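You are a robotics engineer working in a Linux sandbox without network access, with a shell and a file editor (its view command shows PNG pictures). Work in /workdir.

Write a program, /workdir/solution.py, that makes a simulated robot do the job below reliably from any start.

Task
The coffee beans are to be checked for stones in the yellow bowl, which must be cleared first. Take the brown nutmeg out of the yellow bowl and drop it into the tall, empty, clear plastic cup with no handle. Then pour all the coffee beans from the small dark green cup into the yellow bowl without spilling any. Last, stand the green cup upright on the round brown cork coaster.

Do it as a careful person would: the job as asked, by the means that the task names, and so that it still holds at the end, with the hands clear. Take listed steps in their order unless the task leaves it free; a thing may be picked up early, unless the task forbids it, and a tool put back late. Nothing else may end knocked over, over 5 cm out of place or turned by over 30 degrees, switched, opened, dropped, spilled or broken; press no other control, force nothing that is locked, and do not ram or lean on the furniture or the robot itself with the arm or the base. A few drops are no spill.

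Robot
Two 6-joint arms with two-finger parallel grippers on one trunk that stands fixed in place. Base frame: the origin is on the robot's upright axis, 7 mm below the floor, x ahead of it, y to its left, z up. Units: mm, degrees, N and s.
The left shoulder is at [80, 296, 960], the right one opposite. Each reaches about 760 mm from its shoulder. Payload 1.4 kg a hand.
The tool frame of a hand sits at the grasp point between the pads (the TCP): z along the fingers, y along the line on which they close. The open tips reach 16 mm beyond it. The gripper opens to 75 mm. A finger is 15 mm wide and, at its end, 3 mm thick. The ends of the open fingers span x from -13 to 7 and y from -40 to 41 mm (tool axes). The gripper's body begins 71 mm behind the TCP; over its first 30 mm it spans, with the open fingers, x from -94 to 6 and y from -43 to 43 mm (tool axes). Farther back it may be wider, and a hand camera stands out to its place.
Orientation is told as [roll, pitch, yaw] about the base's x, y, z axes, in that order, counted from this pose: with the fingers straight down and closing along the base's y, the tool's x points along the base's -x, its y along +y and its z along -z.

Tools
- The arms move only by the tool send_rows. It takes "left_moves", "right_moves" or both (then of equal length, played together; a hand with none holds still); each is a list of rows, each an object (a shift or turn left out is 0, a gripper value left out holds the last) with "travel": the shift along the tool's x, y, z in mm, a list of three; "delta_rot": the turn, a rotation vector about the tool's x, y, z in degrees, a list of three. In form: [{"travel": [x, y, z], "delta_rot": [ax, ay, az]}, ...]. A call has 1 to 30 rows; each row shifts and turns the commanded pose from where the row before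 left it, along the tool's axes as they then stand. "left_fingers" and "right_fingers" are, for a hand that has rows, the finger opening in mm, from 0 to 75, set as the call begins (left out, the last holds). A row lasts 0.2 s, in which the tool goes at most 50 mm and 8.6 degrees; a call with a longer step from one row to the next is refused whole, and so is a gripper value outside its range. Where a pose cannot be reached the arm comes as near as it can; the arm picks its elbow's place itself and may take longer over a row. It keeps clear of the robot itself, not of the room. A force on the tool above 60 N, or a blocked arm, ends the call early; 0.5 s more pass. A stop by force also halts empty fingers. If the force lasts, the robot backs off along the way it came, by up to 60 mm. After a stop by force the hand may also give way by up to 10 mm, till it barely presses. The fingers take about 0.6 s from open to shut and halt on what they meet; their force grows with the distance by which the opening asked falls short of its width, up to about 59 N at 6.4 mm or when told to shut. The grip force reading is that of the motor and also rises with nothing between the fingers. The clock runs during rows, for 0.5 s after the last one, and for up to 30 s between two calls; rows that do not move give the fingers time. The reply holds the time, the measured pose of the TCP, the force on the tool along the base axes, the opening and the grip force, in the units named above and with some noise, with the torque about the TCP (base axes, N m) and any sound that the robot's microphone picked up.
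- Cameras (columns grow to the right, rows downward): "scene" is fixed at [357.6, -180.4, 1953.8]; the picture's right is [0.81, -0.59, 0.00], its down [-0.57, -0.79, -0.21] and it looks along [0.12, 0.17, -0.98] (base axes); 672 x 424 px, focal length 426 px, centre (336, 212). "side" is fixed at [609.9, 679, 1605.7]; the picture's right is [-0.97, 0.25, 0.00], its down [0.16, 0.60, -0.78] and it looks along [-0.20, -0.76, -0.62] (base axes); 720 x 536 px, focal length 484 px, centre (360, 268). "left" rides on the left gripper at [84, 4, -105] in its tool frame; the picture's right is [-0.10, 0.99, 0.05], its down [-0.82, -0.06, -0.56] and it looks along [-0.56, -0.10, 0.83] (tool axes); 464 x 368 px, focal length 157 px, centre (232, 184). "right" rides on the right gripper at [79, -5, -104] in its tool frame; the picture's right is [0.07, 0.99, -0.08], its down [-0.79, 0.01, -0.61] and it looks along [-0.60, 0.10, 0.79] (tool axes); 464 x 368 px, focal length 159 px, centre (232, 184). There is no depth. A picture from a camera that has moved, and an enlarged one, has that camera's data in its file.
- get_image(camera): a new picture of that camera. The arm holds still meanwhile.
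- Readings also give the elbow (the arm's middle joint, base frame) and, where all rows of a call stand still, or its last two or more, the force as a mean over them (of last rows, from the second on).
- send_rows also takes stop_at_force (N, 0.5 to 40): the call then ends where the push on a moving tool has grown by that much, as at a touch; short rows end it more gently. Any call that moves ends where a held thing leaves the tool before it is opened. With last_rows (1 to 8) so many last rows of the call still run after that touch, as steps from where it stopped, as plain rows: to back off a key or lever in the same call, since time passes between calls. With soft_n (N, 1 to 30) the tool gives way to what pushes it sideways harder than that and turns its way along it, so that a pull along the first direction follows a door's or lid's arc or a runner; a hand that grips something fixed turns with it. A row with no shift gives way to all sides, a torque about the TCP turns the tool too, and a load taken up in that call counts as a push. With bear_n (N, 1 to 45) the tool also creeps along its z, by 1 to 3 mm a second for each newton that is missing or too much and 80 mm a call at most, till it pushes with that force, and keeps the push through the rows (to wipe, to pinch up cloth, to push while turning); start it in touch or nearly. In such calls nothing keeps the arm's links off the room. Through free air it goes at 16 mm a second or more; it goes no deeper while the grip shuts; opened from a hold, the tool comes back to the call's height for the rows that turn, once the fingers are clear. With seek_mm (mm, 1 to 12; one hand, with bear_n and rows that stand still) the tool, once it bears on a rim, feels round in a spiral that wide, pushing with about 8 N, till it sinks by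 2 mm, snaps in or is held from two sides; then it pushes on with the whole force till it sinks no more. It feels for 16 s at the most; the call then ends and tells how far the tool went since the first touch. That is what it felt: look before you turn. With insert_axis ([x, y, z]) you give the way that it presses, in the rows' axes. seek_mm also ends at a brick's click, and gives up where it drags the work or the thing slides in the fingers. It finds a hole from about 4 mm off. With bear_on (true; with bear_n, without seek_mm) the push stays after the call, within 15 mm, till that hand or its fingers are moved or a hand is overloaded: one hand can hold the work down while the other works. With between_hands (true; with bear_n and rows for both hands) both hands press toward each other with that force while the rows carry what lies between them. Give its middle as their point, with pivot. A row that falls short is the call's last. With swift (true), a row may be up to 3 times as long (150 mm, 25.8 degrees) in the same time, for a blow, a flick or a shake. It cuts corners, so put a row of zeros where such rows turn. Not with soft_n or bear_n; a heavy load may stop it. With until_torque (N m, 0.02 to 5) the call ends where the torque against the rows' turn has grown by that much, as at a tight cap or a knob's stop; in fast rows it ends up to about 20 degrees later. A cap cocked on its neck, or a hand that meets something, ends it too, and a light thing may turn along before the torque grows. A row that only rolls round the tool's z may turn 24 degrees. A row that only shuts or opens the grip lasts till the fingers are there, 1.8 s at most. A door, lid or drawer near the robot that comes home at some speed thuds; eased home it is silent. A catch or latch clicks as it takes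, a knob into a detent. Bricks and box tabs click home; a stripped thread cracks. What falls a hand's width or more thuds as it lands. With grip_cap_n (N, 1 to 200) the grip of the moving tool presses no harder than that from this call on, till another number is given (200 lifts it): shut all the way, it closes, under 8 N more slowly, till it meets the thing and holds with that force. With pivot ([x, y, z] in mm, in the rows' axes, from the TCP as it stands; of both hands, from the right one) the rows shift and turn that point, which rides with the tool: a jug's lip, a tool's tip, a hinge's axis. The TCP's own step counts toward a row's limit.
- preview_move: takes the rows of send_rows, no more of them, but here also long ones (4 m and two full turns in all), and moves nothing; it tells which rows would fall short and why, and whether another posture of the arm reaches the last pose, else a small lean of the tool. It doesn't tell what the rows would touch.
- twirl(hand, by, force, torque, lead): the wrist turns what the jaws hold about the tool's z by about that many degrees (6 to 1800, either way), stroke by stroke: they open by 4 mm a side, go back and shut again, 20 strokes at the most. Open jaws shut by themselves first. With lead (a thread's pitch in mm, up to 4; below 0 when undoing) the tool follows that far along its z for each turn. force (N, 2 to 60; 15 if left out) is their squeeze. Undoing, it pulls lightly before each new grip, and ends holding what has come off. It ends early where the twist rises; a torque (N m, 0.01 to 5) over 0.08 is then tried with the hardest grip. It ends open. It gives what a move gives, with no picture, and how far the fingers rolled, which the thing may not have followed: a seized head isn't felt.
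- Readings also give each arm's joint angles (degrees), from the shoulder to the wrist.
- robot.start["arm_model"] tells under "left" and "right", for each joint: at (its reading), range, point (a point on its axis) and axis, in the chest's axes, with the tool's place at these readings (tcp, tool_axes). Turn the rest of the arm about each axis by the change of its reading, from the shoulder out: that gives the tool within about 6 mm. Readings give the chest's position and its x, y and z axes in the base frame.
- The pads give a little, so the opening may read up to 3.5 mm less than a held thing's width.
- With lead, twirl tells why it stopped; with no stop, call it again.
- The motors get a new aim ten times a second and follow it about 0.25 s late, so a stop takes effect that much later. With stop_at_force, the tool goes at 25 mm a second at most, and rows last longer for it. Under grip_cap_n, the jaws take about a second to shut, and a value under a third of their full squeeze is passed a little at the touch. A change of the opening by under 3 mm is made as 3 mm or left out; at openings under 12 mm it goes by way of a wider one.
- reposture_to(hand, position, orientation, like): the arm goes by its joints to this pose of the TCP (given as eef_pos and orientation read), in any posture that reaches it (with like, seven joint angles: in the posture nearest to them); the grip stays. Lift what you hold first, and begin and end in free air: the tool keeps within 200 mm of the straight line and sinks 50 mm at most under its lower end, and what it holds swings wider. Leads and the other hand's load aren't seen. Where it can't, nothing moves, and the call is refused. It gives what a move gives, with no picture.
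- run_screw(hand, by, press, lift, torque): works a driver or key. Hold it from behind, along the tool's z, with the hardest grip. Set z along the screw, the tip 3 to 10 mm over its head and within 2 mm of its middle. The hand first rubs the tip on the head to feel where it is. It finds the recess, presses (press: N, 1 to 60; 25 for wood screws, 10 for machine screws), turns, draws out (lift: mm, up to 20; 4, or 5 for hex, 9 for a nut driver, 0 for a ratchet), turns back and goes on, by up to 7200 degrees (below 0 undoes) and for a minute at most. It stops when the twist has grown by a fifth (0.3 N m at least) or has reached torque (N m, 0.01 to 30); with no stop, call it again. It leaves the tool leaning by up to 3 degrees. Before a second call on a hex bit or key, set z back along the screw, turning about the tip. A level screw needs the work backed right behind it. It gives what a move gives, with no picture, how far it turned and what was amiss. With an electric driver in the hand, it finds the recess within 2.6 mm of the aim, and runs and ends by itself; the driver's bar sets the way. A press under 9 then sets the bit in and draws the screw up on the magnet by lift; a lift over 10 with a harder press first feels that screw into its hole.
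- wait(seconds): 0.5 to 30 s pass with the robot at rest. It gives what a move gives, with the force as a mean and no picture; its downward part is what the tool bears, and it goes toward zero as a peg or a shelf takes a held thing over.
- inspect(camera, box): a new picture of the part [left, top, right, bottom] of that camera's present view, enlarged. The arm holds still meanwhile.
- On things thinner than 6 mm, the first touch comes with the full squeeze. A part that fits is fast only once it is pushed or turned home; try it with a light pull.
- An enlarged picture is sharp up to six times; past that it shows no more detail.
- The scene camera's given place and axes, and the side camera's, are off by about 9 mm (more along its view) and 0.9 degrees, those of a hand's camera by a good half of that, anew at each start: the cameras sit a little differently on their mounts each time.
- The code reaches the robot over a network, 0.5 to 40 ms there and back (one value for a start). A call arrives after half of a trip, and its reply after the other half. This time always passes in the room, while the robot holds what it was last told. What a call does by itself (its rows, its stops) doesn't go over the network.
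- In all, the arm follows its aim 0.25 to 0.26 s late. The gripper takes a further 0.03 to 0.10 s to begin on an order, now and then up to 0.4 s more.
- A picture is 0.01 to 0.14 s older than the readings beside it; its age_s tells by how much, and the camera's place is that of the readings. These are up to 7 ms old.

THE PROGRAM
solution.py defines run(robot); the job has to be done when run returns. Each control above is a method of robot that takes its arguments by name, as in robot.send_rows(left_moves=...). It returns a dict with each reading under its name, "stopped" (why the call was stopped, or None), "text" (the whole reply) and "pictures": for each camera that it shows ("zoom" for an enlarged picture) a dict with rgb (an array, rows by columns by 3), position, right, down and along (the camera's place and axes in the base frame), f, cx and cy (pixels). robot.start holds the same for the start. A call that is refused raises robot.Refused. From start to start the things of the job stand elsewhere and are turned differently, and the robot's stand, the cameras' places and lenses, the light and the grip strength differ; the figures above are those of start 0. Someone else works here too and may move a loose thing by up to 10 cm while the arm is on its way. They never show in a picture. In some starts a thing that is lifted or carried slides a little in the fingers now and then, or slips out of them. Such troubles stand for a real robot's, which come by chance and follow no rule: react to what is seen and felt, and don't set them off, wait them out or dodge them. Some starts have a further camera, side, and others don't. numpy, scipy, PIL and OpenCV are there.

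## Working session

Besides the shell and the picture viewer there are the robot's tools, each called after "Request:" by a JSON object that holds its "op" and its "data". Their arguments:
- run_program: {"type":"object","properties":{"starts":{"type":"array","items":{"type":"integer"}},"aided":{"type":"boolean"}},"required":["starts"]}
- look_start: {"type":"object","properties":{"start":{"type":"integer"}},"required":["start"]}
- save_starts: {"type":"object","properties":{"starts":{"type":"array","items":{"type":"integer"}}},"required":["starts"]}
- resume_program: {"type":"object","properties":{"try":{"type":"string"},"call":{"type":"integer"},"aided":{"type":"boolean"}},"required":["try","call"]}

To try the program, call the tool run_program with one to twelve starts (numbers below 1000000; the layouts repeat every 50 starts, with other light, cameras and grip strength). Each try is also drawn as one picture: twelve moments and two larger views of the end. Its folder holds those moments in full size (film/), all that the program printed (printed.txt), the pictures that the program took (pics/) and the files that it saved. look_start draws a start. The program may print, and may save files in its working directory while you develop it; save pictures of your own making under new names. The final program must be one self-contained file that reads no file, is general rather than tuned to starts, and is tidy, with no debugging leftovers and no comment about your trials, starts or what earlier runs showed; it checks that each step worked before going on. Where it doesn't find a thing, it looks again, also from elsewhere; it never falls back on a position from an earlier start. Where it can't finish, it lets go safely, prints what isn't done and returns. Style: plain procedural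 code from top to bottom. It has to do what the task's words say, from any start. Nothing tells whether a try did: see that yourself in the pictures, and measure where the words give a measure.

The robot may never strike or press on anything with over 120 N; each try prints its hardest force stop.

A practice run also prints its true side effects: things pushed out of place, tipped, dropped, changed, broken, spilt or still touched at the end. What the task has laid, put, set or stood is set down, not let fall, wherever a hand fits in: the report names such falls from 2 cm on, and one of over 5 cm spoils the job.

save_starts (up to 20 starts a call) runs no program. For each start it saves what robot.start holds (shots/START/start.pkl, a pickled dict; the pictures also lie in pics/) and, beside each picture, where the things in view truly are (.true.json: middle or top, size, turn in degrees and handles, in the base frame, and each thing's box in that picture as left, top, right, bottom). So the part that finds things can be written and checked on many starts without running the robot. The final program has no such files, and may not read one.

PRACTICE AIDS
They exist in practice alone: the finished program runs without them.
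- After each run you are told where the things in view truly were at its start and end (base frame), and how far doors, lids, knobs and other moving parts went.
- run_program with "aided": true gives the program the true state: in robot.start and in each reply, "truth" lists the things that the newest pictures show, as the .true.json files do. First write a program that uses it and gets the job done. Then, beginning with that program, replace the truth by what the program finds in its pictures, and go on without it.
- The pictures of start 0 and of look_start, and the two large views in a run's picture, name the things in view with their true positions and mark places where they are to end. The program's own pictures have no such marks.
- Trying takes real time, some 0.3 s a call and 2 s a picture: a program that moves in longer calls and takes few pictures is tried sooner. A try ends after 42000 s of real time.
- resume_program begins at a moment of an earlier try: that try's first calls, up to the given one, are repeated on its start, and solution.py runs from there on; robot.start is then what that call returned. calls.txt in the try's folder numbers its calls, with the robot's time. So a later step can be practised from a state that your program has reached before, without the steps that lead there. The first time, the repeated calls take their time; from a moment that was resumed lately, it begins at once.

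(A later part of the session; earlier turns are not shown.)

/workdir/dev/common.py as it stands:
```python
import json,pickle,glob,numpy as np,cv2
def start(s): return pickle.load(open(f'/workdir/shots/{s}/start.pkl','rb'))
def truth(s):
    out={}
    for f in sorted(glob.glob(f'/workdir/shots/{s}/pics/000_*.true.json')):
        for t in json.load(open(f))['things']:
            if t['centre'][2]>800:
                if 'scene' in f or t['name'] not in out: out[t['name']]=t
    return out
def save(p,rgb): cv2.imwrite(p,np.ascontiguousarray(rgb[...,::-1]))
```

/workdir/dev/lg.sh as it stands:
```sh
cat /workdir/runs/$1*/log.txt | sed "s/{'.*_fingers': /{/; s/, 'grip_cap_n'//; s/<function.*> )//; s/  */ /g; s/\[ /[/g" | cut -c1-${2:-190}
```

```bash
cd /workdir/dev && cat plan.py
```

```text
# ---------------------------------------------------------------- keeping clear of things

def hand_balls(width):
    """The gripper and its camera as balls: x, y, z in tool axes, and radius."""
    half = width / 2
    finger = [(1, half + 1, 11, 6), (-3, half + 4, -20, 10), (-33, half + 4, -27, 10)]
    finger += [(x, half + 16, -52, 9) for x in (-2, -30, -58, -85)]
    slide = [(x, y, -75, 13) for x in (-82, -44, -6) for y in (-31, 0, 31)] + [(-76, 0, -92, 16)]
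    motor = [(-44, 0, z, 32) for z in (-105, -135)]
    camera = [(x, 0, -112, 9) for x in (0, 20, 40, 60)] + [(90, 0, -113, 18)]
    return np.array(finger + [(x, -y, z, r) for x, y, z, r in finger] + slide + motor + camera, float)


def cup_balls(held):
    """The held cup's rim, waist and foot as balls in tool axes; held is its pose in tool axes."""
    points = placed([(34.0, 63.0), (30.5, 32.0), (27.0, 2.0)], held)[::4]
    return np.c_[points, np.full(len(points), 2.0)]


def tool_balls(job, hand):
    """The hand as it is now, with the cup if it holds that."""
    balls = hand_balls(opening(job, hand))
    return np.r_[balls, cup_balls(job["held"])] if job["holder"] == hand else balls


def robot_balls(job, hand, tcp, axes, balls):
    """Middles and radii of the tool's balls and of the wrist and forearm, for true tool poses."""
    joints = solve_arm(job["arms"][hand], *as_read(job, hand, tcp, axes))[2] + job["mean"][SLOTS[hand]][3:]
    elbow, cuff, wrist, motor = np.moveaxis(joints, -2, 0)
    arm = np.stack([wrist, motor, cuff, 0.7 * cuff + 0.3 * elbow, 0.35 * cuff + 0.65 * elbow, elbow], -2)
    tool = tcp[..., None, :] + balls[:, :3] @ np.swapaxes(axes, -1, -2)
    return np.concatenate([tool, arm], -2), np.r_[balls[:, 3], 40, 42, 48, 48, 48, 48]


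def rise_over(gap, radii, top):
    """How high balls must be to clear an edge that is top high and gap away to the side."""
    return np.where(gap < radii, top + np.sqrt(np.maximum(radii ** 2 - np.maximum(gap, 0) ** 2, 0)), 0)


def map_cell(points):
    cells = np.clip(np.round((points[..., :2] - MAP_CELLS[0, 0]) / MAP_STEP).astype(int), 0, np.array(MAP_CELLS.shape[:2]) - 1)
    return cells[..., 0], cells[..., 1]


def lift_needed(job, middles, radii, margin, ignore=()):
    """By how much sets of balls must rise to keep the margin from things, and half of it from the counter."""
    def away(name):
        return np.hypot(middles[..., 0] - foot(job, name)[0], middles[..., 1] - foot(job, name)[1])

    padded = radii + margin
    rim, top = PROFILES["bowl"][0]
    out = away("bowl")
    wall_radii, wall_heights = np.array(PROFILES["bowl"][::-1]).T
    inside = np.interp(out + 0.7 * padded, wall_radii - BOWL_FLOOR, np.maximum(wall_heights, BOWL_FLOOR)) + 0.7 * padded
    least = np.maximum(radii + margin / 2, np.maximum(inside * (out < rim), rise_over(np.abs(out - rim), padded, top + 1)))
    posts = {"shaker": SHAKER_TOP, "cup": (36.0, 65.0 + job["heights"]["cup"]), "coaster": (48.0, COASTER_TOP - margin / 2)}
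    for name, (radius, top) in posts.items():
        if name in job["known"] and name not in ignore:
            least = np.maximum(least, rise_over(away(name) - radius, padded, top))
    cells = map_cell(middles)
    for top, gaps in job["clutter"]:
        near = gaps[cells] < padded
        least[near] = np.maximum(least[near], rise_over(gaps[cells][near], np.broadcast_to(padded, near.shape)[near], top))
    return (least + table_height(job) - middles[..., 2]).max(-1)


def pose_cost(job, hand, tcp, axes, shifts, balls, ignore=()):
    """How awkward tool poses are, each with some shifts: by nearness to the arm's limits and to things. Infinite if impossible."""
    tcp, axes = np.broadcast_arrays(tcp[..., None], axes)
    places = np.array([tcp[..., 0] + shift for shift in shifts])
    spare = np.min([slack(job, hand, place, axes) for place in places], 0)
    cost, possible = np.full(spare.shape, np.inf), spare > 1
    if possible.any():
        middles, radii = robot_balls(job, hand, places[:, possible], np.repeat([axes[possible]], len(shifts), 0), balls)
        cost[possible] = 120 / spare[possible]
        for margin, price in ((0, np.inf), (6, 60), (12, 30), (20, 12), (30, 5)):
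            cost[possible] += np.where(lift_needed(job, middles, radii, margin, ignore).max(0) > 0, price, 0)
    return cost


def map_clutter(job, picture):
    """Note how far each cell is from the counter's front edge and, for some heights, from anything else that may stand that high."""
    table = table_height(job)
    _, strength, light = np.moveaxis(picture["hsv"], -1, 0)
    level = np.log(light + 0.05)
    edges = np.hypot(cv2.Sobel(level, -1, 1, 0), cv2.Sobel(level, -1, 0, 1)) > 0.36
    bare = (strength < 0.3) & (light > 0.24) & ~edges
    known = [foot(job, name) + body(np.add(profile, [14, 0])) for name, profile in PROFILES.items()]
    known.append(foot(job, "shaker") + body(np.add(SHAKER_RINGS + [SHAKER_TOP], [16, 0])))
    for hand in HANDS:
        middles, radii = robot_balls(job, hand, *hand_pose(job, hand), hand_balls(75))
        known.append((middles[:, None] + CIRCLE[::4] * (radii[:, None, None] + 35)).reshape(-1, 3))
    known = np.any([hull_mask(picture, project(picture, points)) for points in known], 0)
    per_mm = picture["f"] / (picture["position"][2] - table)
    other = np.zeros(bare.shape, np.uint8)
    for contour in blobs(~bare & ~known, 0):
        if np.ptp(contour, axis=0).max() > 32 * per_mm:
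            other |= hull_mask(picture, contour) & ~bare & ~known
    other = cv2.morphologyEx(other, cv2.MORPH_CLOSE, cv2.getStructuringElement(cv2.MORPH_ELLIPSE, (int(60 * per_mm) | 1,) * 2))

    def at(mask, height):
        points = np.dstack([MAP_CELLS, np.full(MAP_CELLS.shape[:2], table + height)])
        return sample(mask.astype(np.float32), project(picture, points)) > 0.5

    # The counter's front edge is the straight line that best parts bare counter from what is nearer the robot.
    votes = np.where(at(bare, 0), -1, at(~bare & ~known, 0)) * (MAP_CELLS[..., 1] > foot(job, "bowl")[1] - 200)
    fronts = [MAP_CELLS @ [1, slope] < x for slope in np.arange(-0.2, 0.21, 0.025) for x in range(240, 560, 10)]
    job["counter"] = ndimage.distance_transform_edt(~max(fronts, key=lambda front: votes[front].sum())) * MAP_STEP
    standing = job["counter"] > 24
    for name, shadow in (("bowl", 135), ("cup", 70)):
        standing &= np.linalg.norm(MAP_CELLS - foot(job, name)[:2], axis=-1) > shadow
    job["clutter"] = []
    for height in (10, 40, 70, 100, 130, 190):
        standing = ndimage.binary_opening(standing & at(other, height), np.ones((4, 4)))
        if standing.any():
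            job["clutter"].append((height + (30 if height < 130 else 60), ndimage.distance_transform_edt(~standing) * MAP_STEP))


def choose_route(job, hand, goal):
    """Readings along a short, smooth way to a pose that keeps clear of things and keeps a held cup from tipping."""
    arm, held = job["arms"][hand], job["held"] if job["holder"] == hand else None
    first, last = (solve_arm(arm, *pose)[0] for pose in (job["aims"][hand], as_read(job, hand, *goal)))
    low, high = np.min([first, last, arm["range"][:, 0] + 5], 0), np.max([first, last, arm["range"][:, 1] - 5], 0)
    balls = tool_balls(job, hand)

    def route(bends, part):
        part = part[:, None]
        bulge = 6.75 * part * (1 - part) * ((1 - part) * bends[:, None, :6] + part * bends[:, None, 6:])
        angles = np.clip(first + (last - first) * part + bulge, low, high)
        tcp, axes = tool_pose(arm, angles.reshape(-1, 6))
        return tcp.reshape(len(bends), -1, 3), axes.reshape(len(bends), -1, 3, 3), angles

    def cost(bends):
        tcp, axes, angles = route(bends, np.linspace(0, 1, 24))
        total = np.linalg.norm(np.diff(tcp, axis=1), axis=-1).sum(1) + 2 * np.linalg.norm(np.diff(angles, axis=1), axis=-1).sum(1)
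        solved, spare, _ = solve_arm(arm, tcp, axes)
        total += 100 * (np.maximum(4 - spare, 0) + np.abs(solved - angles).max(-1)).sum(1)
        tcp, axes = as_true(job, hand, tcp, axes)
        middles, radii = robot_balls(job, hand, tcp, axes, balls)
        for margin, price in ((12, 20), (36, 2)):
            total += price * np.maximum(lift_needed(job, middles, radii, margin, () if held is None else ("cup",)), 0).sum(1)
        if held is not None:
            tilt = np.degrees(np.arccos(np.clip((axes @ held[3:])[..., 2], -1, 1)))
            total += 20 * np.maximum(tilt - np.interp(range(24), [0, 9, 14, 23], [tilt[0, 0], 15, 15, tilt[0, -1]]) - 8, 0).sum(1)
        return total

    dice = np.random.default_rng(0)
    best, spread = np.zeros((1, 12)), np.full(12, 12.0)
    for _ in range(12):
        tries = np.r_[best, best.mean(0) + spread * dice.standard_normal((40, 12))]
        best = tries[np.argsort(cost(tries))[:8]]
        spread = 0.6 * spread + 0.4 * best.std(0)
    part = np.linspace(0, 1, 100)
    tcp, _, angles = route(best[:1], part)
    effort = np.maximum(np.linalg.norm(np.diff(tcp[0], axis=0), axis=1) / 26, np.linalg.norm(np.diff(angles[0], axis=0), axis=1) / 7)
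    effort = np.r_[0, np.cumsum(effort + 1e-6)]
    eased = (1 - np.cos(np.linspace(0, np.pi, int(1.3 * effort[-1]) + 3)[1:])) / 2
    tcp, axes, _ = route(best[:1], np.interp(eased * effort[-1], effort, part))
    return list(zip(tcp[0], axes[0]))


def travel(job, hand, tcp, axes):
    return send(job, hand, choose_route(job, hand, (tcp, axes)))


# ---------------------------------------------------------------- planning grips and the pour

HEADINGS = np.arange(-180, 180, 5.0)
POURING_GRIPS = [(-44, 49, 4), (-36, 49, 4)]  # lean, height of the TCP above the cup's foot, and how far it is short of its axis
REACHING_GRIPS = [(40, 48, 4), (48, 47, 4), (55, 47, 4), (60, 50, 6), (64, 54, 8)]
NUTMEG_OPENING = 50
NUTMEG_DEPTH = 8.0  # how far beyond the TCP the held nutmeg's middle lies
POUR_TILTS = np.arange(45, 136, 10.0)


def grip_pose(lean, height, short):
    """The cup's pose in tool axes for a grip."""
    axes = attitude(0, lean)
    return np.r_[axes.T @ [short * np.sign(lean), 0, -height], axes.T @ UP]


def upright(held):
    """Tool axes that keep the held cup upright, with the fingers pointing ahead."""
    side = unit(np.cross(held[3:], [0, 0, 1]))
    return np.array([np.cross(side, held[3:]), side, held[3:]])


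def within_reach(job, hand, tcp, axes):
    """The pose, drawn in toward the shoulder as far as the arm needs to reach it."""
    places = tcp + np.arange(0, 101, 5)[:, None] * unit((job["arms"][hand]["base"] - tcp) * [1, 1, 0])
    return places[np.minimum(slack(job, hand, places, np.array([axes] * len(places))), 6).argmax()], axes


def turn_cost(job, hand, tcp, axes):
    """A small price on turning the joints far from how they stand."""
    arm = job["arms"][hand]
    change = solve_arm(arm, *as_read(job, hand, tcp, axes))[0] - solve_arm(arm, *job["aims"][hand])[0]
    return np.sqrt(np.linalg.norm(change[..., 4:], axis=-1)) + 0.03 * np.linalg.norm(change, axis=-1)


def cheapest(job, hand, cost, tcp, axes, shifts):
    """A plan from the best of many poses: its cost, its goal, and the shifted pose from which the hand sets out for it."""
    cost = cost + turn_cost(job, hand, tcp, axes)
    best = np.unravel_index(cost.argmin(), cost.shape)
    start = within_reach(job, hand, (tcp + shifts)[best], axes[best])
    return {"cost": cost[best], "goal": (tcp[best], axes[best]), "start": start}


def plan_nutmeg_grip(job, hand, squared):
    """The plan for gripping the nutmeg; at the heading squared, the pads meet its sides flat."""
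    middle = foot(job, "nutmeg") + UP * (NUTMEG_MIDDLE + 2)
    swerve, lean = np.meshgrid(np.arange(-70, 71, 5.0), np.arange(10, 53, 2.0))
    heading = heading_to(job, hand, middle) + swerve
    askew = np.abs((heading - squared + 45) % 90 - 45)
    axes = attitude(heading, lean)
    tcp, balls = middle - NUTMEG_DEPTH * axes[..., 2], hand_balls(NUTMEG_OPENING)
    cost = pose_cost(job, hand, tcp, axes, [0 * UP, 25 * UP], balls[balls[:, 2] < 0]) + askew ** 2 / 40 + 0.2 * np.abs(lean - 25)
    return cheapest(job, hand, cost, tcp, axes, 110 * UP)


def plan_drop(job, hand):
    mouth = foot(job, "shaker") + UP * (SHAKER_TOP[1] - 5)
    swerve, lean = np.meshgrid(np.arange(-60, 61, 5.0), np.arange(20, 61, 2.0))
    axes = attitude(heading_to(job, hand, mouth) + swerve, lean)
    tcp, balls = mouth - NUTMEG_DEPTH * axes[..., 2], hand_balls(NUTMEG_OPENING)
    cost = pose_cost(job, hand, tcp, axes, [0 * UP, 50 * UP], balls, ("shaker",)) + 0.1 * np.abs(swerve) + 0.2 * lean
    return cheapest(job, hand, cost, tcp, axes, 50 * UP)


def standing_poses(job, hand, held, spots):
    """Costs and tool poses of holding the cup, from each side, as it stands on spots."""
    axes = about(UP, HEADINGS) @ upright(held)
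    tcp = spots[..., None, :] - axes @ held[:3]
    return pose_cost(job, hand, tcp, axes, [0 * UP, 20 * UP, -50 * axes[..., 2]], hand_balls(75), ("cup",)), tcp, axes


def plan_standing(job, hand, held, spot):
    """The plan for taking the cup from a spot or setting it down there."""
    cost, tcp, axes = standing_poses(job, hand, held, spot)
    if job["holder"]:
        inward = unit((job["arms"][hand]["base"] - spot) * [1, 1, 0])
        return cheapest(job, hand, cost, tcp, axes, 40 * UP + 90 * inward)
    return cheapest(job, hand, cost, tcp, axes, 35 * UP - 55 * axes[..., 2])


def plan_pour(job, hand, held):
    """The tilts and tool poses of the pour that keeps the cup's lip lowest over the middle of the bowl."""
    balls = np.r_[hand_balls(68), cup_balls(held)]
    bowl, level = foot(job, "bowl"), upright(held)
    inward = unit((job["arms"][hand]["base"] - bowl) * [1, 1, 0])

    def poses(tilt, spout, heading, short):
        tipped = about(UP, heading) @ about([0, 1, 0], tilt)
        axes = tipped @ about(UP, spout) @ level
        tcp = bowl + short[..., None] * inward - 12 * about(UP, heading)[..., 0] - tipped @ [34, 0, 65] - axes @ held[:3]
        middles = tcp[..., None, :] + balls[:, :3] @ np.swapaxes(axes, -1, -2)
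        return tcp, axes, np.maximum(lift_needed(job, middles, balls[:, 3], 18, ("cup",)), 50)

    choices = [POUR_TILTS, np.arange(-120, 121, 10.0), heading_to(job, hand, bowl) + np.arange(40, 321, 10.0), np.arange(0, 41, 10.0)]
    spout, heading, short = np.meshgrid(*choices[1:], indexing="ij")
    change = -1.5 * np.abs(np.mgrid[-1:2, -1:2, -1:2]).sum(0)
    totals = []
    for tilt in POUR_TILTS:
        tcp, axes, lip = poses(tilt, spout, heading, short)
        awkward = pose_cost(job, hand, tcp + lip[..., None] * UP, axes, [0 * UP, 8 * UP], balls[:0], ("cup",))
        risk = lip + short ** 2 / 15 + (tilt > 80) * 3 * np.maximum(np.abs(spout) - 60, 0)
        cost = np.minimum(awkward / 2, np.inf if tilt < 130 else 60) + risk * (1 if 80 < tilt < 120 else 0.2)
        totals.append(cost + (ndimage.grey_erosion(totals[-1], structure=change, mode="nearest") if totals else 2 * turn_cost(job, hand, tcp, axes)))
    if not np.isfinite(totals[-1].min()):
        return {"cost": np.inf}
    cells, path = np.moveaxis(np.indices(spout.shape), 0, -1), []
    for total in totals[::-1]:
        steps = np.abs(cells - path[0]) if path else 0 * cells
        path.insert(0, np.unravel_index(np.where(steps.max(-1) < 2, total + 1.5 * steps.sum(-1), np.inf).argmin(), total.shape))
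    tilts = np.arange(POUR_TILTS[0], POUR_TILTS[-1] + 1)
    smooth = [ndimage.uniform_filter1d(np.interp(tilts, POUR_TILTS, values[index]), 11, mode="nearest")
              for values, index in zip(choices[1:], np.transpose(path))]
    tcp, axes, lip = poses(tilts, *smooth)
    tcp += UP * ndimage.uniform_filter1d(ndimage.maximum_filter1d(lip, 5), 9, mode="nearest")[:, None]
    possible = np.cumprod(slack(job, hand, tcp, axes) > 0.5).sum()
    if possible == 0 or tilts[possible - 1] < 120:
        return {"cost": np.inf}
    return {"cost": totals[-1].min() / 5, "start": (tcp[0], axes[0]), "tilts": tilts[:possible], "poses": list(zip(tcp, axes))[:possible]}


def free_spots(job):
    """Spots on the bare counter where the cup may stand for a while."""
    spots = np.c_[MAP_CELLS[::3, ::3].reshape(-1, 2), np.full(MAP_CELLS[::3, ::3, 0].size, table_height(job))]
    free = (job["counter"][map_cell(spots)] > 75) & in_work_area(spots) & (np.linalg.norm(spots - foot(job, "bowl"), axis=1) < 420)
    for name, gap in (("bowl", 150), ("coaster", 100), ("shaker", 150)):
        free &= np.linalg.norm(spots - foot(job, name), axis=1) > gap
    for _, gaps in job["clutter"]:
        free &= gaps[map_cell(spots)] > 70
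    return spots[free]
```

```bash
cd /workdir/dev && cat steps.py; cat off.py show.py
```

```text
# ---------------------------------------------------------------- finding things

def apart(job, name, other):
    return np.linalg.norm((foot(job, name) - foot(job, other))[:2])


def surroundings(job, name, radius):
    return foot(job, name) + body([(radius, 0.0), (radius, 60.0)])


def go_home(job, hand, heading=0, lean=27):
    return travel(job, hand, *as_true(job, hand, job["arms"][hand]["base"] + [210, 0, 140], attitude(heading, lean)))


def landmarks(job, name):
    """A thing and the other round things that stand on the counter."""
    return [name] + [other for other in PROFILES if other != name and other in job["known"]]


def find(job, name):
    """Look for a thing: closely where it was, then all over the counter, with one camera after another."""
    parts = [np.array([580, y, table_height(job)]) + CIRCLE * 240 for y in (0, -300, 300)]
    for camera in ("scene", "side", "right", "left"):
        views = [surroundings(job, name, 170)] * (name in job["known"]) + [None] * (name != "nutmeg") + parts
        for around in [None] if camera in HANDS else views * (camera in job["robot"].start["pictures"]):
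            sighting = look(job, camera, landmarks(job, name), around)["shows"].get(name)
            if sighting:
                return sighting
    return None


def search(job, name):
    """Find a thing, if need be with the empty hands turned to look from elsewhere and out of the fixed cameras' way."""
    for heading in (None, 0, 35, -35):
        for hand in HANDS:
            if heading is not None and hand != job["holder"]:
                go_home(job, hand, heading)
        sighting = find(job, name)
        if sighting:
            return sighting
    return None


def survey(job):
    """Raise the hands over the counter, find the things, and learn how the hand cameras sit."""
    for hand in HANDS:
        tcp, axes = job["aims"][hand]
        base = job["arms"][hand]["base"]
        risen = (np.r_[tcp[:2], max(tcp[2], base[2] + 65)], axes)
        leant = (np.r_[tcp[:2], base[2] + 140], attitude(heading_to(job, hand, tcp), 27))
        send(job, hand, straight((tcp, axes), risen) + straight(risen, leant) + straight(leant, (base + [210, 0, 140], attitude(0, 27))))
    look(job, "scene", list(PROFILES))
    for name in ("bowl", "cup", "coaster", "shaker"):
        if name not in job["known"] and not search(job, name):
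            return False
    for hand in HANDS:
        for heading, lean in ((10, 35), (-10, 22), (20, 22), (-20, 35), (0, 45)):
            if calibrate_mount(job, hand):
                break
            go_home(job, hand, heading, lean)
        look(job, hand, list(PROFILES))
    map_clutter(job, look(job, "scene", landmarks(job, "shaker")))
    return True


def approach(job, hand, name, planner):
    """Go to a plan's start, look at the thing from there and plan anew, till the plan stands. Gives the plan or None."""
    plan = planner()
    for _ in range(4):
        if plan["cost"] == np.inf:
            break
        travel(job, hand, *plan["start"])
        seen = list(look(job, "scene", landmarks(job, name), surroundings(job, name, 170))["shows"])
        seen += look(job, hand, landmarks(job, name))["shows"]
        if name not in seen and not find(job, name):
            break
        plan = planner()
        if plan["cost"] < np.inf and len(straight(hand_pose(job, hand), plan["start"], 40, 16)) == 1:
            return plan
    return None


# ---------------------------------------------------------------- the nutmeg

def holds_nutmeg(job, hand):
    return 9 < opening(job, hand) < 38


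def find_nutmeg(job):
    """The nutmeg's sighting in the bowl or on the counter, or None."""
    forget(job, "nutmeg", BOWL_FLOOR)
    find(job, "bowl")
    sighting = look(job, "scene", ["nutmeg", "bowl"], surroundings(job, "bowl", 110))["shows"].get("nutmeg") or search(job, "nutmeg")
    if apart(job, "nutmeg", "bowl") > 60:
        job["heights"]["nutmeg"] = 0.0
    return sighting


def nutmeg_in_shaker(job, hand):
    for camera in ("scene", hand):
        look(job, camera, ["shaker"], surroundings(job, "shaker", 80))
    return True


def take_nutmeg(job, hand, squared):
    set_fingers(job, hand, NUTMEG_OPENING)
    plan = approach(job, hand, "nutmeg", lambda: plan_nutmeg_grip(job, hand, squared))
    if plan is None:
        return False
    tcp, axes = plan["goal"]
    if move(job, hand, tcp + 25 * UP, axes, 25, within=8) and move(job, hand, tcp, axes, corrections=1):
        set_fingers(job, hand, 0, GRIP_FORCE, rows=5)
    follow(job, hand, straight(hand_pose(job, hand), (tcp + 25 * UP, axes), 10) + straight((tcp + 25 * UP, axes), plan["start"], 20), 5 * UP)
    return holds_nutmeg(job, hand)


def drop_nutmeg(job, hand):
    plan = find(job, "shaker") and approach(job, hand, "shaker", lambda: plan_drop(job, hand))
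    if not plan or not holds_nutmeg(job, hand):
        return False
    ready = move(job, hand, *plan["start"], within=10) and move(job, hand, *plan["goal"], within=10) and holds_nutmeg(job, hand)
    if ready:
        set_fingers(job, hand, opening(job, hand) + 18, rows=4)
    move(job, hand, *plan["start"], 15, corrections=0)
    return ready


def clear_bowl(job):
    """Take the nutmeg out of the bowl and drop it into the tall clear cup."""
    for _ in range(5):
        sighting = find_nutmeg(job)
        if sighting is None or apart(job, "nutmeg", "shaker") < 40:
            return sighting is not None
        hand = min(HANDS, key=lambda hand: plan_nutmeg_grip(job, hand, sighting["turn"])["cost"] + plan_drop(job, hand)["cost"])
        dropped = take_nutmeg(job, hand, sighting["turn"]) and drop_nutmeg(job, hand)
        go_home(job, hand)
        if dropped and nutmeg_in_shaker(job, hand):
            return True
    return False


# ---------------------------------------------------------------- the green cup

def measure_held_cup(job):
    """See how the cup sits in the fingers. Tells whether it is still held."""
    hand, held = job["holder"], job["held"]
    tcp, axes = hand_pose(job, hand)
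    expected = np.r_[tcp + axes @ held[:3], axes @ held[3:]]
    picture = prepared(job, hand, shoot(job, hand, placed([(55, -15), (55, 80)], expected)))
    if not 50 < opening(job, hand) < 73.5:
        job["holder"] = job["held"] = None
    return job["holder"] is not None


def take_cup(job, hand, held):
    set_fingers(job, hand, 75)
    plan = approach(job, hand, "cup", lambda: plan_standing(job, hand, held, foot(job, "cup")))
    if plan is None:
        return False
    tcp, axes = plan["goal"]
    for back in (48, 0):
        move(job, hand, tcp - back * axes[:, 2], axes, corrections=0)
        look(job, hand, ["cup"], surroundings(job, "cup", 62))
        tcp = foot(job, "cup") - axes @ held[:3]
        move(job, hand, tcp - back * axes[:, 2], axes)
    set_fingers(job, hand, 0, GRIP_FORCE, rows=5)
    tcp, axes = hand_pose(job, hand)
    job["holder"], job["held"] = hand, np.r_[axes.T @ (foot(job, "cup") - tcp), axes.T @ UP] * [1, 0, 1, 1, 0, 1]
    forget(job, "cup")
    move(job, hand, *within_reach(job, hand, tcp + 28 * UP, axes), within=12)
    return measure_held_cup(job)


def let_cup_go(job):
    hand = job["holder"]
    set_fingers(job, hand, 75, rows=3)
    job["holder"] = job["held"] = None
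    tcp, axes = hand_pose(job, hand)
    move(job, hand, tcp - 50 * axes[:, 2] + 6 * UP, axes, 8, corrections=0)
    move(job, hand, *within_reach(job, hand, tcp - 60 * axes[:, 2] + 40 * UP, axes), 15, corrections=0)
    look(job, hand, landmarks(job, "cup"))


def set_cup_down(job, spot=None):
    """Stand the held cup on a spot of the counter, or else on the coaster, and let go."""
    hand = job["holder"]

    def planner():
        return plan_standing(job, hand, job["held"], foot(job, "coaster") + COASTER_TOP * UP if spot is None else spot)

    plan = approach(job, hand, "coaster" if spot is None else "bowl", planner)
    if plan is None or not measure_held_cup(job):
        return False
    tcp, axes = plan["goal"]
    move(job, hand, tcp + 22 * UP, axes, 20, within=7)
    move(job, hand, tcp - 2 * UP, axes, 4, corrections=0)
    for _ in range(4):
        before = hand_pose(job, hand)[0][2]
        send(job, hand, [(job["aims"][hand][0] - k * UP, job["aims"][hand][1]) for k in (2, 4)])
        if before - hand_pose(job, hand)[0][2] < 1.2:
            break
    job["heights"]["cup"] = COASTER_TOP if spot is None else 0.0
    let_cup_go(job)
    return True


def choose_grip(job, options):
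    """The cheapest of some (cost, hand, grip) with which the cup can be taken where it stands; None if there is none."""
    priced = [(cost + plan_standing(job, hand, held, foot(job, "cup"))["cost"], hand, held) for cost, hand, held in options]
    return min((option for option in priced if option[0] < np.inf), key=lambda option: option[0], default=None)


def choose_stopover(job, hand, held, options):
    """Cost and place of the best spot to stand the cup on, so that it can be taken anew with one of some (cost, hand, grip)."""
    spots = free_spots(job)
    origin = hand_pose(job, hand)[0] if job["holder"] else foot(job, "cup")
    cost = standing_poses(job, hand, held, spots)[0].min(1) + 0.04 * np.linalg.norm(spots - origin, axis=1)
    cost += np.min([price + standing_poses(job, taker, grip, spots)[0].min(1) for price, taker, grip in options], 0)
    return cost.min(), spots[cost.argmin()]


def get_cup(job, options):
    """Take the cup with one of some (cost, hand, grip); where none will do, first bring it nearer."""
    choice = choose_grip(job, options)
    if choice is None or choice[0] > min(option[0] for option in options) + 60:
        carrier = choose_grip(job, [(0, hand, grip_pose(*grip)) for hand in HANDS for grip in POURING_GRIPS + REACHING_GRIPS])
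        cost, spot = choose_stopover(job, *carrier[1:], options) if carrier else (np.inf, None)
        if cost < np.inf and (choice is None or carrier[0] + cost + 20 < choice[0]):
            if take_cup(job, *carrier[1:]):
                set_cup_down(job, spot)
            return False
    return choice is not None and take_cup(job, *choice[1:])


def pour(job):
    hand = job["holder"]
    plan = approach(job, hand, "bowl", lambda: plan_pour(job, hand, job["held"]))
    if plan is None or not measure_held_cup(job):
        return False
    poses = plan["poses"]
    move(job, hand, *poses[0], within=8)
    for part in [poses[0:16:3], poses[15:31:3]] + [poses[first:first + 10] for first in range(31, len(poses), 10)]:
        follow(job, hand, part, UP * max(droop(job, hand), 0))
    follow(job, hand, poses[::-5], UP * 14)
    measure_held_cup(job)
    return True


def clear_hands(job):
    for hand in HANDS:
        if np.linalg.norm(job["aims"][hand][0] - job["arms"][hand]["base"] - [210, 0, 140]) > 30:
            go_home(job, hand)


def pour_beans(job):
    for _ in range(6):
        if not job["holder"]:
            clear_hands(job)
            if not (search(job, "bowl") and search(job, "cup")):
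                return False
            grips = [(hand, grip_pose(*grip)) for hand in HANDS for grip in POURING_GRIPS[:1]]
            get_cup(job, [(plan_pour(job, hand, held)["cost"] + 15 * (hand == "right"), hand, held) for hand, held in grips])
        if job["holder"] and pour(job):
            return True
    return False


def stand_cup(job):
    for _ in range(6):
        if not job["holder"]:
            clear_hands(job)
            if not search(job, "cup"):
                return False
            if apart(job, "cup", "coaster") < 14:
                return True
        if not search(job, "coaster"):
            return False
        spot = foot(job, "coaster") + COASTER_TOP * UP
        grips = [(hand, grip_pose(*grip)) for hand in HANDS for grip in POURING_GRIPS + REACHING_GRIPS]
        options = [(plan_standing(job, hand, held, spot)["cost"], hand, held) for hand, held in grips]
        if job["holder"] or get_cup(job, options):
            if plan_standing(job, job["holder"], job["held"], spot)["cost"] < min(option[0] for option in options) + 60:
                set_cup_down(job)
            else:
                set_cup_down(job, choose_stopover(job, job["holder"], job["held"], options)[1])
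    return False


def run(robot):
    job = new_job(robot)
    for step in (survey, clear_bowl, pour_beans, stand_cup):
        if not step(job):
            print("Not done")
            return
from common import *
import time,sys,types,os
for f in ('kin.py','vis.py','act.py','plan.py','steps.py'):
    if os.path.exists(f): exec(compile(open(f).read(),f,'exec'))
np.set_printoptions(precision=1,suppress=True,linewidth=220)
NM={'bowl':'yellow bowl','cup':'coffee bean cup','coaster':'coaster','shaker':'shaker cup','nutmeg':'nutmeg'}
def room(s):
    T=truth(s);b=np.array(T['yellow bowl']['centre']);R=turn([0,0,T['yellow bowl']['yaw']+86])
    return {n:((b+R@(np.array(p+(0,))-[557,-72,0]))[:2],r,h) for n,p,r,h in[('tin',(519,497),45,90),('jug',(716,478),52,150),('handle',(640,473),15,130),('roll',(884,289),58,240),('frother',(812,-419),60,150)]}
def scene_job(s,true=False):
    d=start(s);job=new_job(types.SimpleNamespace(start=d,get_image=lambda camera:d))
    look(job,'scene',list(PROFILES));p=look(job,'scene',['shaker']);map_clutter(job,p)
    if true:
        T=truth(s);job['known']=set(THINGS);job['mean'][0]=T['yellow bowl']['foot_top_z'][0]
        for n in THINGS: job['mean'][SLOTS[n]][:2]=T[NM[n]]['centre'][:2]
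    return job,p
def pics(pat):
    for f in sorted(glob.glob(f'/workdir/runs/{pat}*/pics.pkl')):
        for e in pickle.load(open(f,'rb')): e['run']=f.split('/')[3]; yield e
def grid(ims,cols,w,name='m.png'):
    h=int(w*ims[0].shape[0]/ims[0].shape[1]);ims=[cv2.resize(i,(w,h),interpolation=cv2.INTER_AREA) for i in ims]
    ims+=[0*ims[0]]*(-len(ims)%cols);save(name,np.vstack([np.hstack(ims[i:i+cols]) for i in range(0,len(ims),cols)]))
exec(open('off.py').read())
ns=list(map(int,sys.argv[4:]));ims=[]
for e in pics(sys.argv[1]):
    if e['n'] in ns:
        im=e['pic']['rgb'].copy();cv2.putText(im,f"{e['n']} {e['cam']}",(3,18),0,.6,(255,0,0),2);ims.append(im)
grid(ims,int(sys.argv[2]),int(sys.argv[3]))
```

```bash
cd /workdir/dev && sh lg.sh 010_start136 210 | tail -42
```

```text
 == choose_grip (list14) -> None 0.0s
#39 LOOK scene bowl(0.99)[5.9 6.7]x0.998 z 877.8 err [0.3 -0.4 -0.2 5.5 -2.9 1.5] [5]
 == find (bowl) -> . 0.1s
#40 LOOK scene cup(0.99)[8.5 5.9]x0.994 coaster(0.98)[6.7 7.2]x1.072 z 878.2 err [0.3 -0.3 -0.2 5.7 -2.7 0.7] [7]
 == find (cup) -> . 0.2s
 == choose_grip (((98.17,left,[-31.2 0. 38. 0.7 0. -0.7]),(94.57,right,[-31.2 0. 38. 0.7 0. -0.7]))) -> None 0.0s
 == choose_grip (list14) -> None 0.0s
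#41 LOOK scene bowl(0.99)[5.4 7.2]x0.997 z 878.2 err [0.3 -0.3 -0.2 5.8 -3.2 0.7] [5]
 == find (bowl) -> . 0.1s
#42 LOOK scene cup(0.99)[7.9 6.2]x0.995 coaster(0.98)[6.2 7.3]x1.072 z 878.4 err [0.3 -0.3 -0.2 5.9 -3. 0.2] [7]
 == find (cup) -> . 0.2s
 == choose_grip (((97.98,left,[-31.2 0. 38. 0.7 0. -0.7]),(94.57,right,[-31.2 0. 38. 0.7 0. -0.7]))) -> None 0.0s
 == choose_grip (list14) -> None 0.0s
#43 LOOK scene bowl(0.99)[5. 7.5]x0.996 z 878.4 err [0.3 -0.3 -0.2 5.9 -3.4 0.2] [5]
 == find (bowl) -> . 0.1s
#44 LOOK scene cup(0.99)[7.4 6.4]x0.996 coaster(0.98)[5.8 7.6]x1.072 z 878.6 err [0.3 -0.3 -0.2 6.1 -3.2 -0.2] [7]
 == find (cup) -> . 0.2s
 == choose_grip (((97.92,left,[-31.2 0. 38. 0.7 0. -0.7]),(94.57,right,[-31.2 0. 38. 0.7 0. -0.7]))) -> None 0.0s
 == choose_grip (list14) -> (157.85,right,[45. 0. 30.9 -0.9 0. -0.4]) 0.0s
 == choose_stopover (right,[45. 0. 30.9 -0.9 0. -0.4],((97.92,left,[-31.2 0. 38. 0.7 0. -0.7]),(94.57,right,[-31.2 0. 38. 0.7 0. -0.7]))) -> (160.28,[488. -40. 878.6]) 0.2s
#45 r t47 n2 [273 -300 1101] e [3 0 1] q [0 -21 94 80 90 0] F 2 w 74.6 75 
#46 r t53 n26 [665 -56 988] e [-2 -2 2] q [23 47 56 16 96 5] F 14 w 74.6 
 == travel (right,[669. -44.4 991.7],arr) -> True 0.2s
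#47 LOOK scene cup(0.98)[7. 6.3]x0.997 coaster(0.99)[5.5 7.5]x1.072 z 878.8 err [0.3 -0.3 -0.2 6.2 -3.3 -0.5] [8]
#48 LOOK right cup(1.02)[7.3 6.2]x0.997 z 878.6 err [-0.7 -1.4 -0.4 -4. 6.4 6.4] [4]
 == approach (right,cup,f) -> None 0.5s
 == take_cup (right,[45. 0. 30.9 -0.9 0. -0.4]) -> False 0.5s
#49 r t60 n26 [273 -299 1099] e [3 1 -1] q [0 -22 95 79 90 0] F 3 w 74.6 
 == travel (right,[266. -293.5 1106.5],arr) -> True 0.2s
#50 LOOK scene bowl(0.99)[4.6 7.7]x0.996 z 878.5 err [0.3 -0.3 -0.2 6.3 -3.6 0. ] [6]
 == find (bowl) -> . 0.1s
#51 LOOK scene cup(0.98)[7. 6.4]x0.998 coaster(0.98)[5.5 7.8]x1.072 z 878.7 err [0.3 -0.2 -0.2 6.3 -3.5 -0.2] [7]
 == find (cup) -> . 0.2s
 == choose_grip (((97.90,left,[-31.2 0. 38. 0.7 0. -0.7]),(94.63,right,[-31.2 0. 38. 0.7 0. -0.7]))) -> None 0.0s
 == choose_grip (list14) -> None 0.0s
#52 LOOK scene bowl(0.99)[4.4 8.1]x0.996 z 878.6 err [0.4 -0.2 -0.2 6.4 -3.9 -0.2] [5]
 == find (bowl) -> . 0.1s
#53 LOOK scene cup(0.99)[6.6 6.8]x0.999 coaster(0.98)[5.4 8.3]x1.072 z 878.7 err [0.4 -0.2 -0.2 6.4 -3.9 -0.4] [7]
 == find (cup) -> . 0.2s
 == choose_grip (((97.89,left,[-31.2 0. 38. 0.7 0. -0.7]),(94.63,right,[-31.2 0. 38. 0.7 0. -0.7]))) -> None 0.0s
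 == choose_grip (list14) -> None 0.0s
 == pour_beans () -> False 8.5s
```

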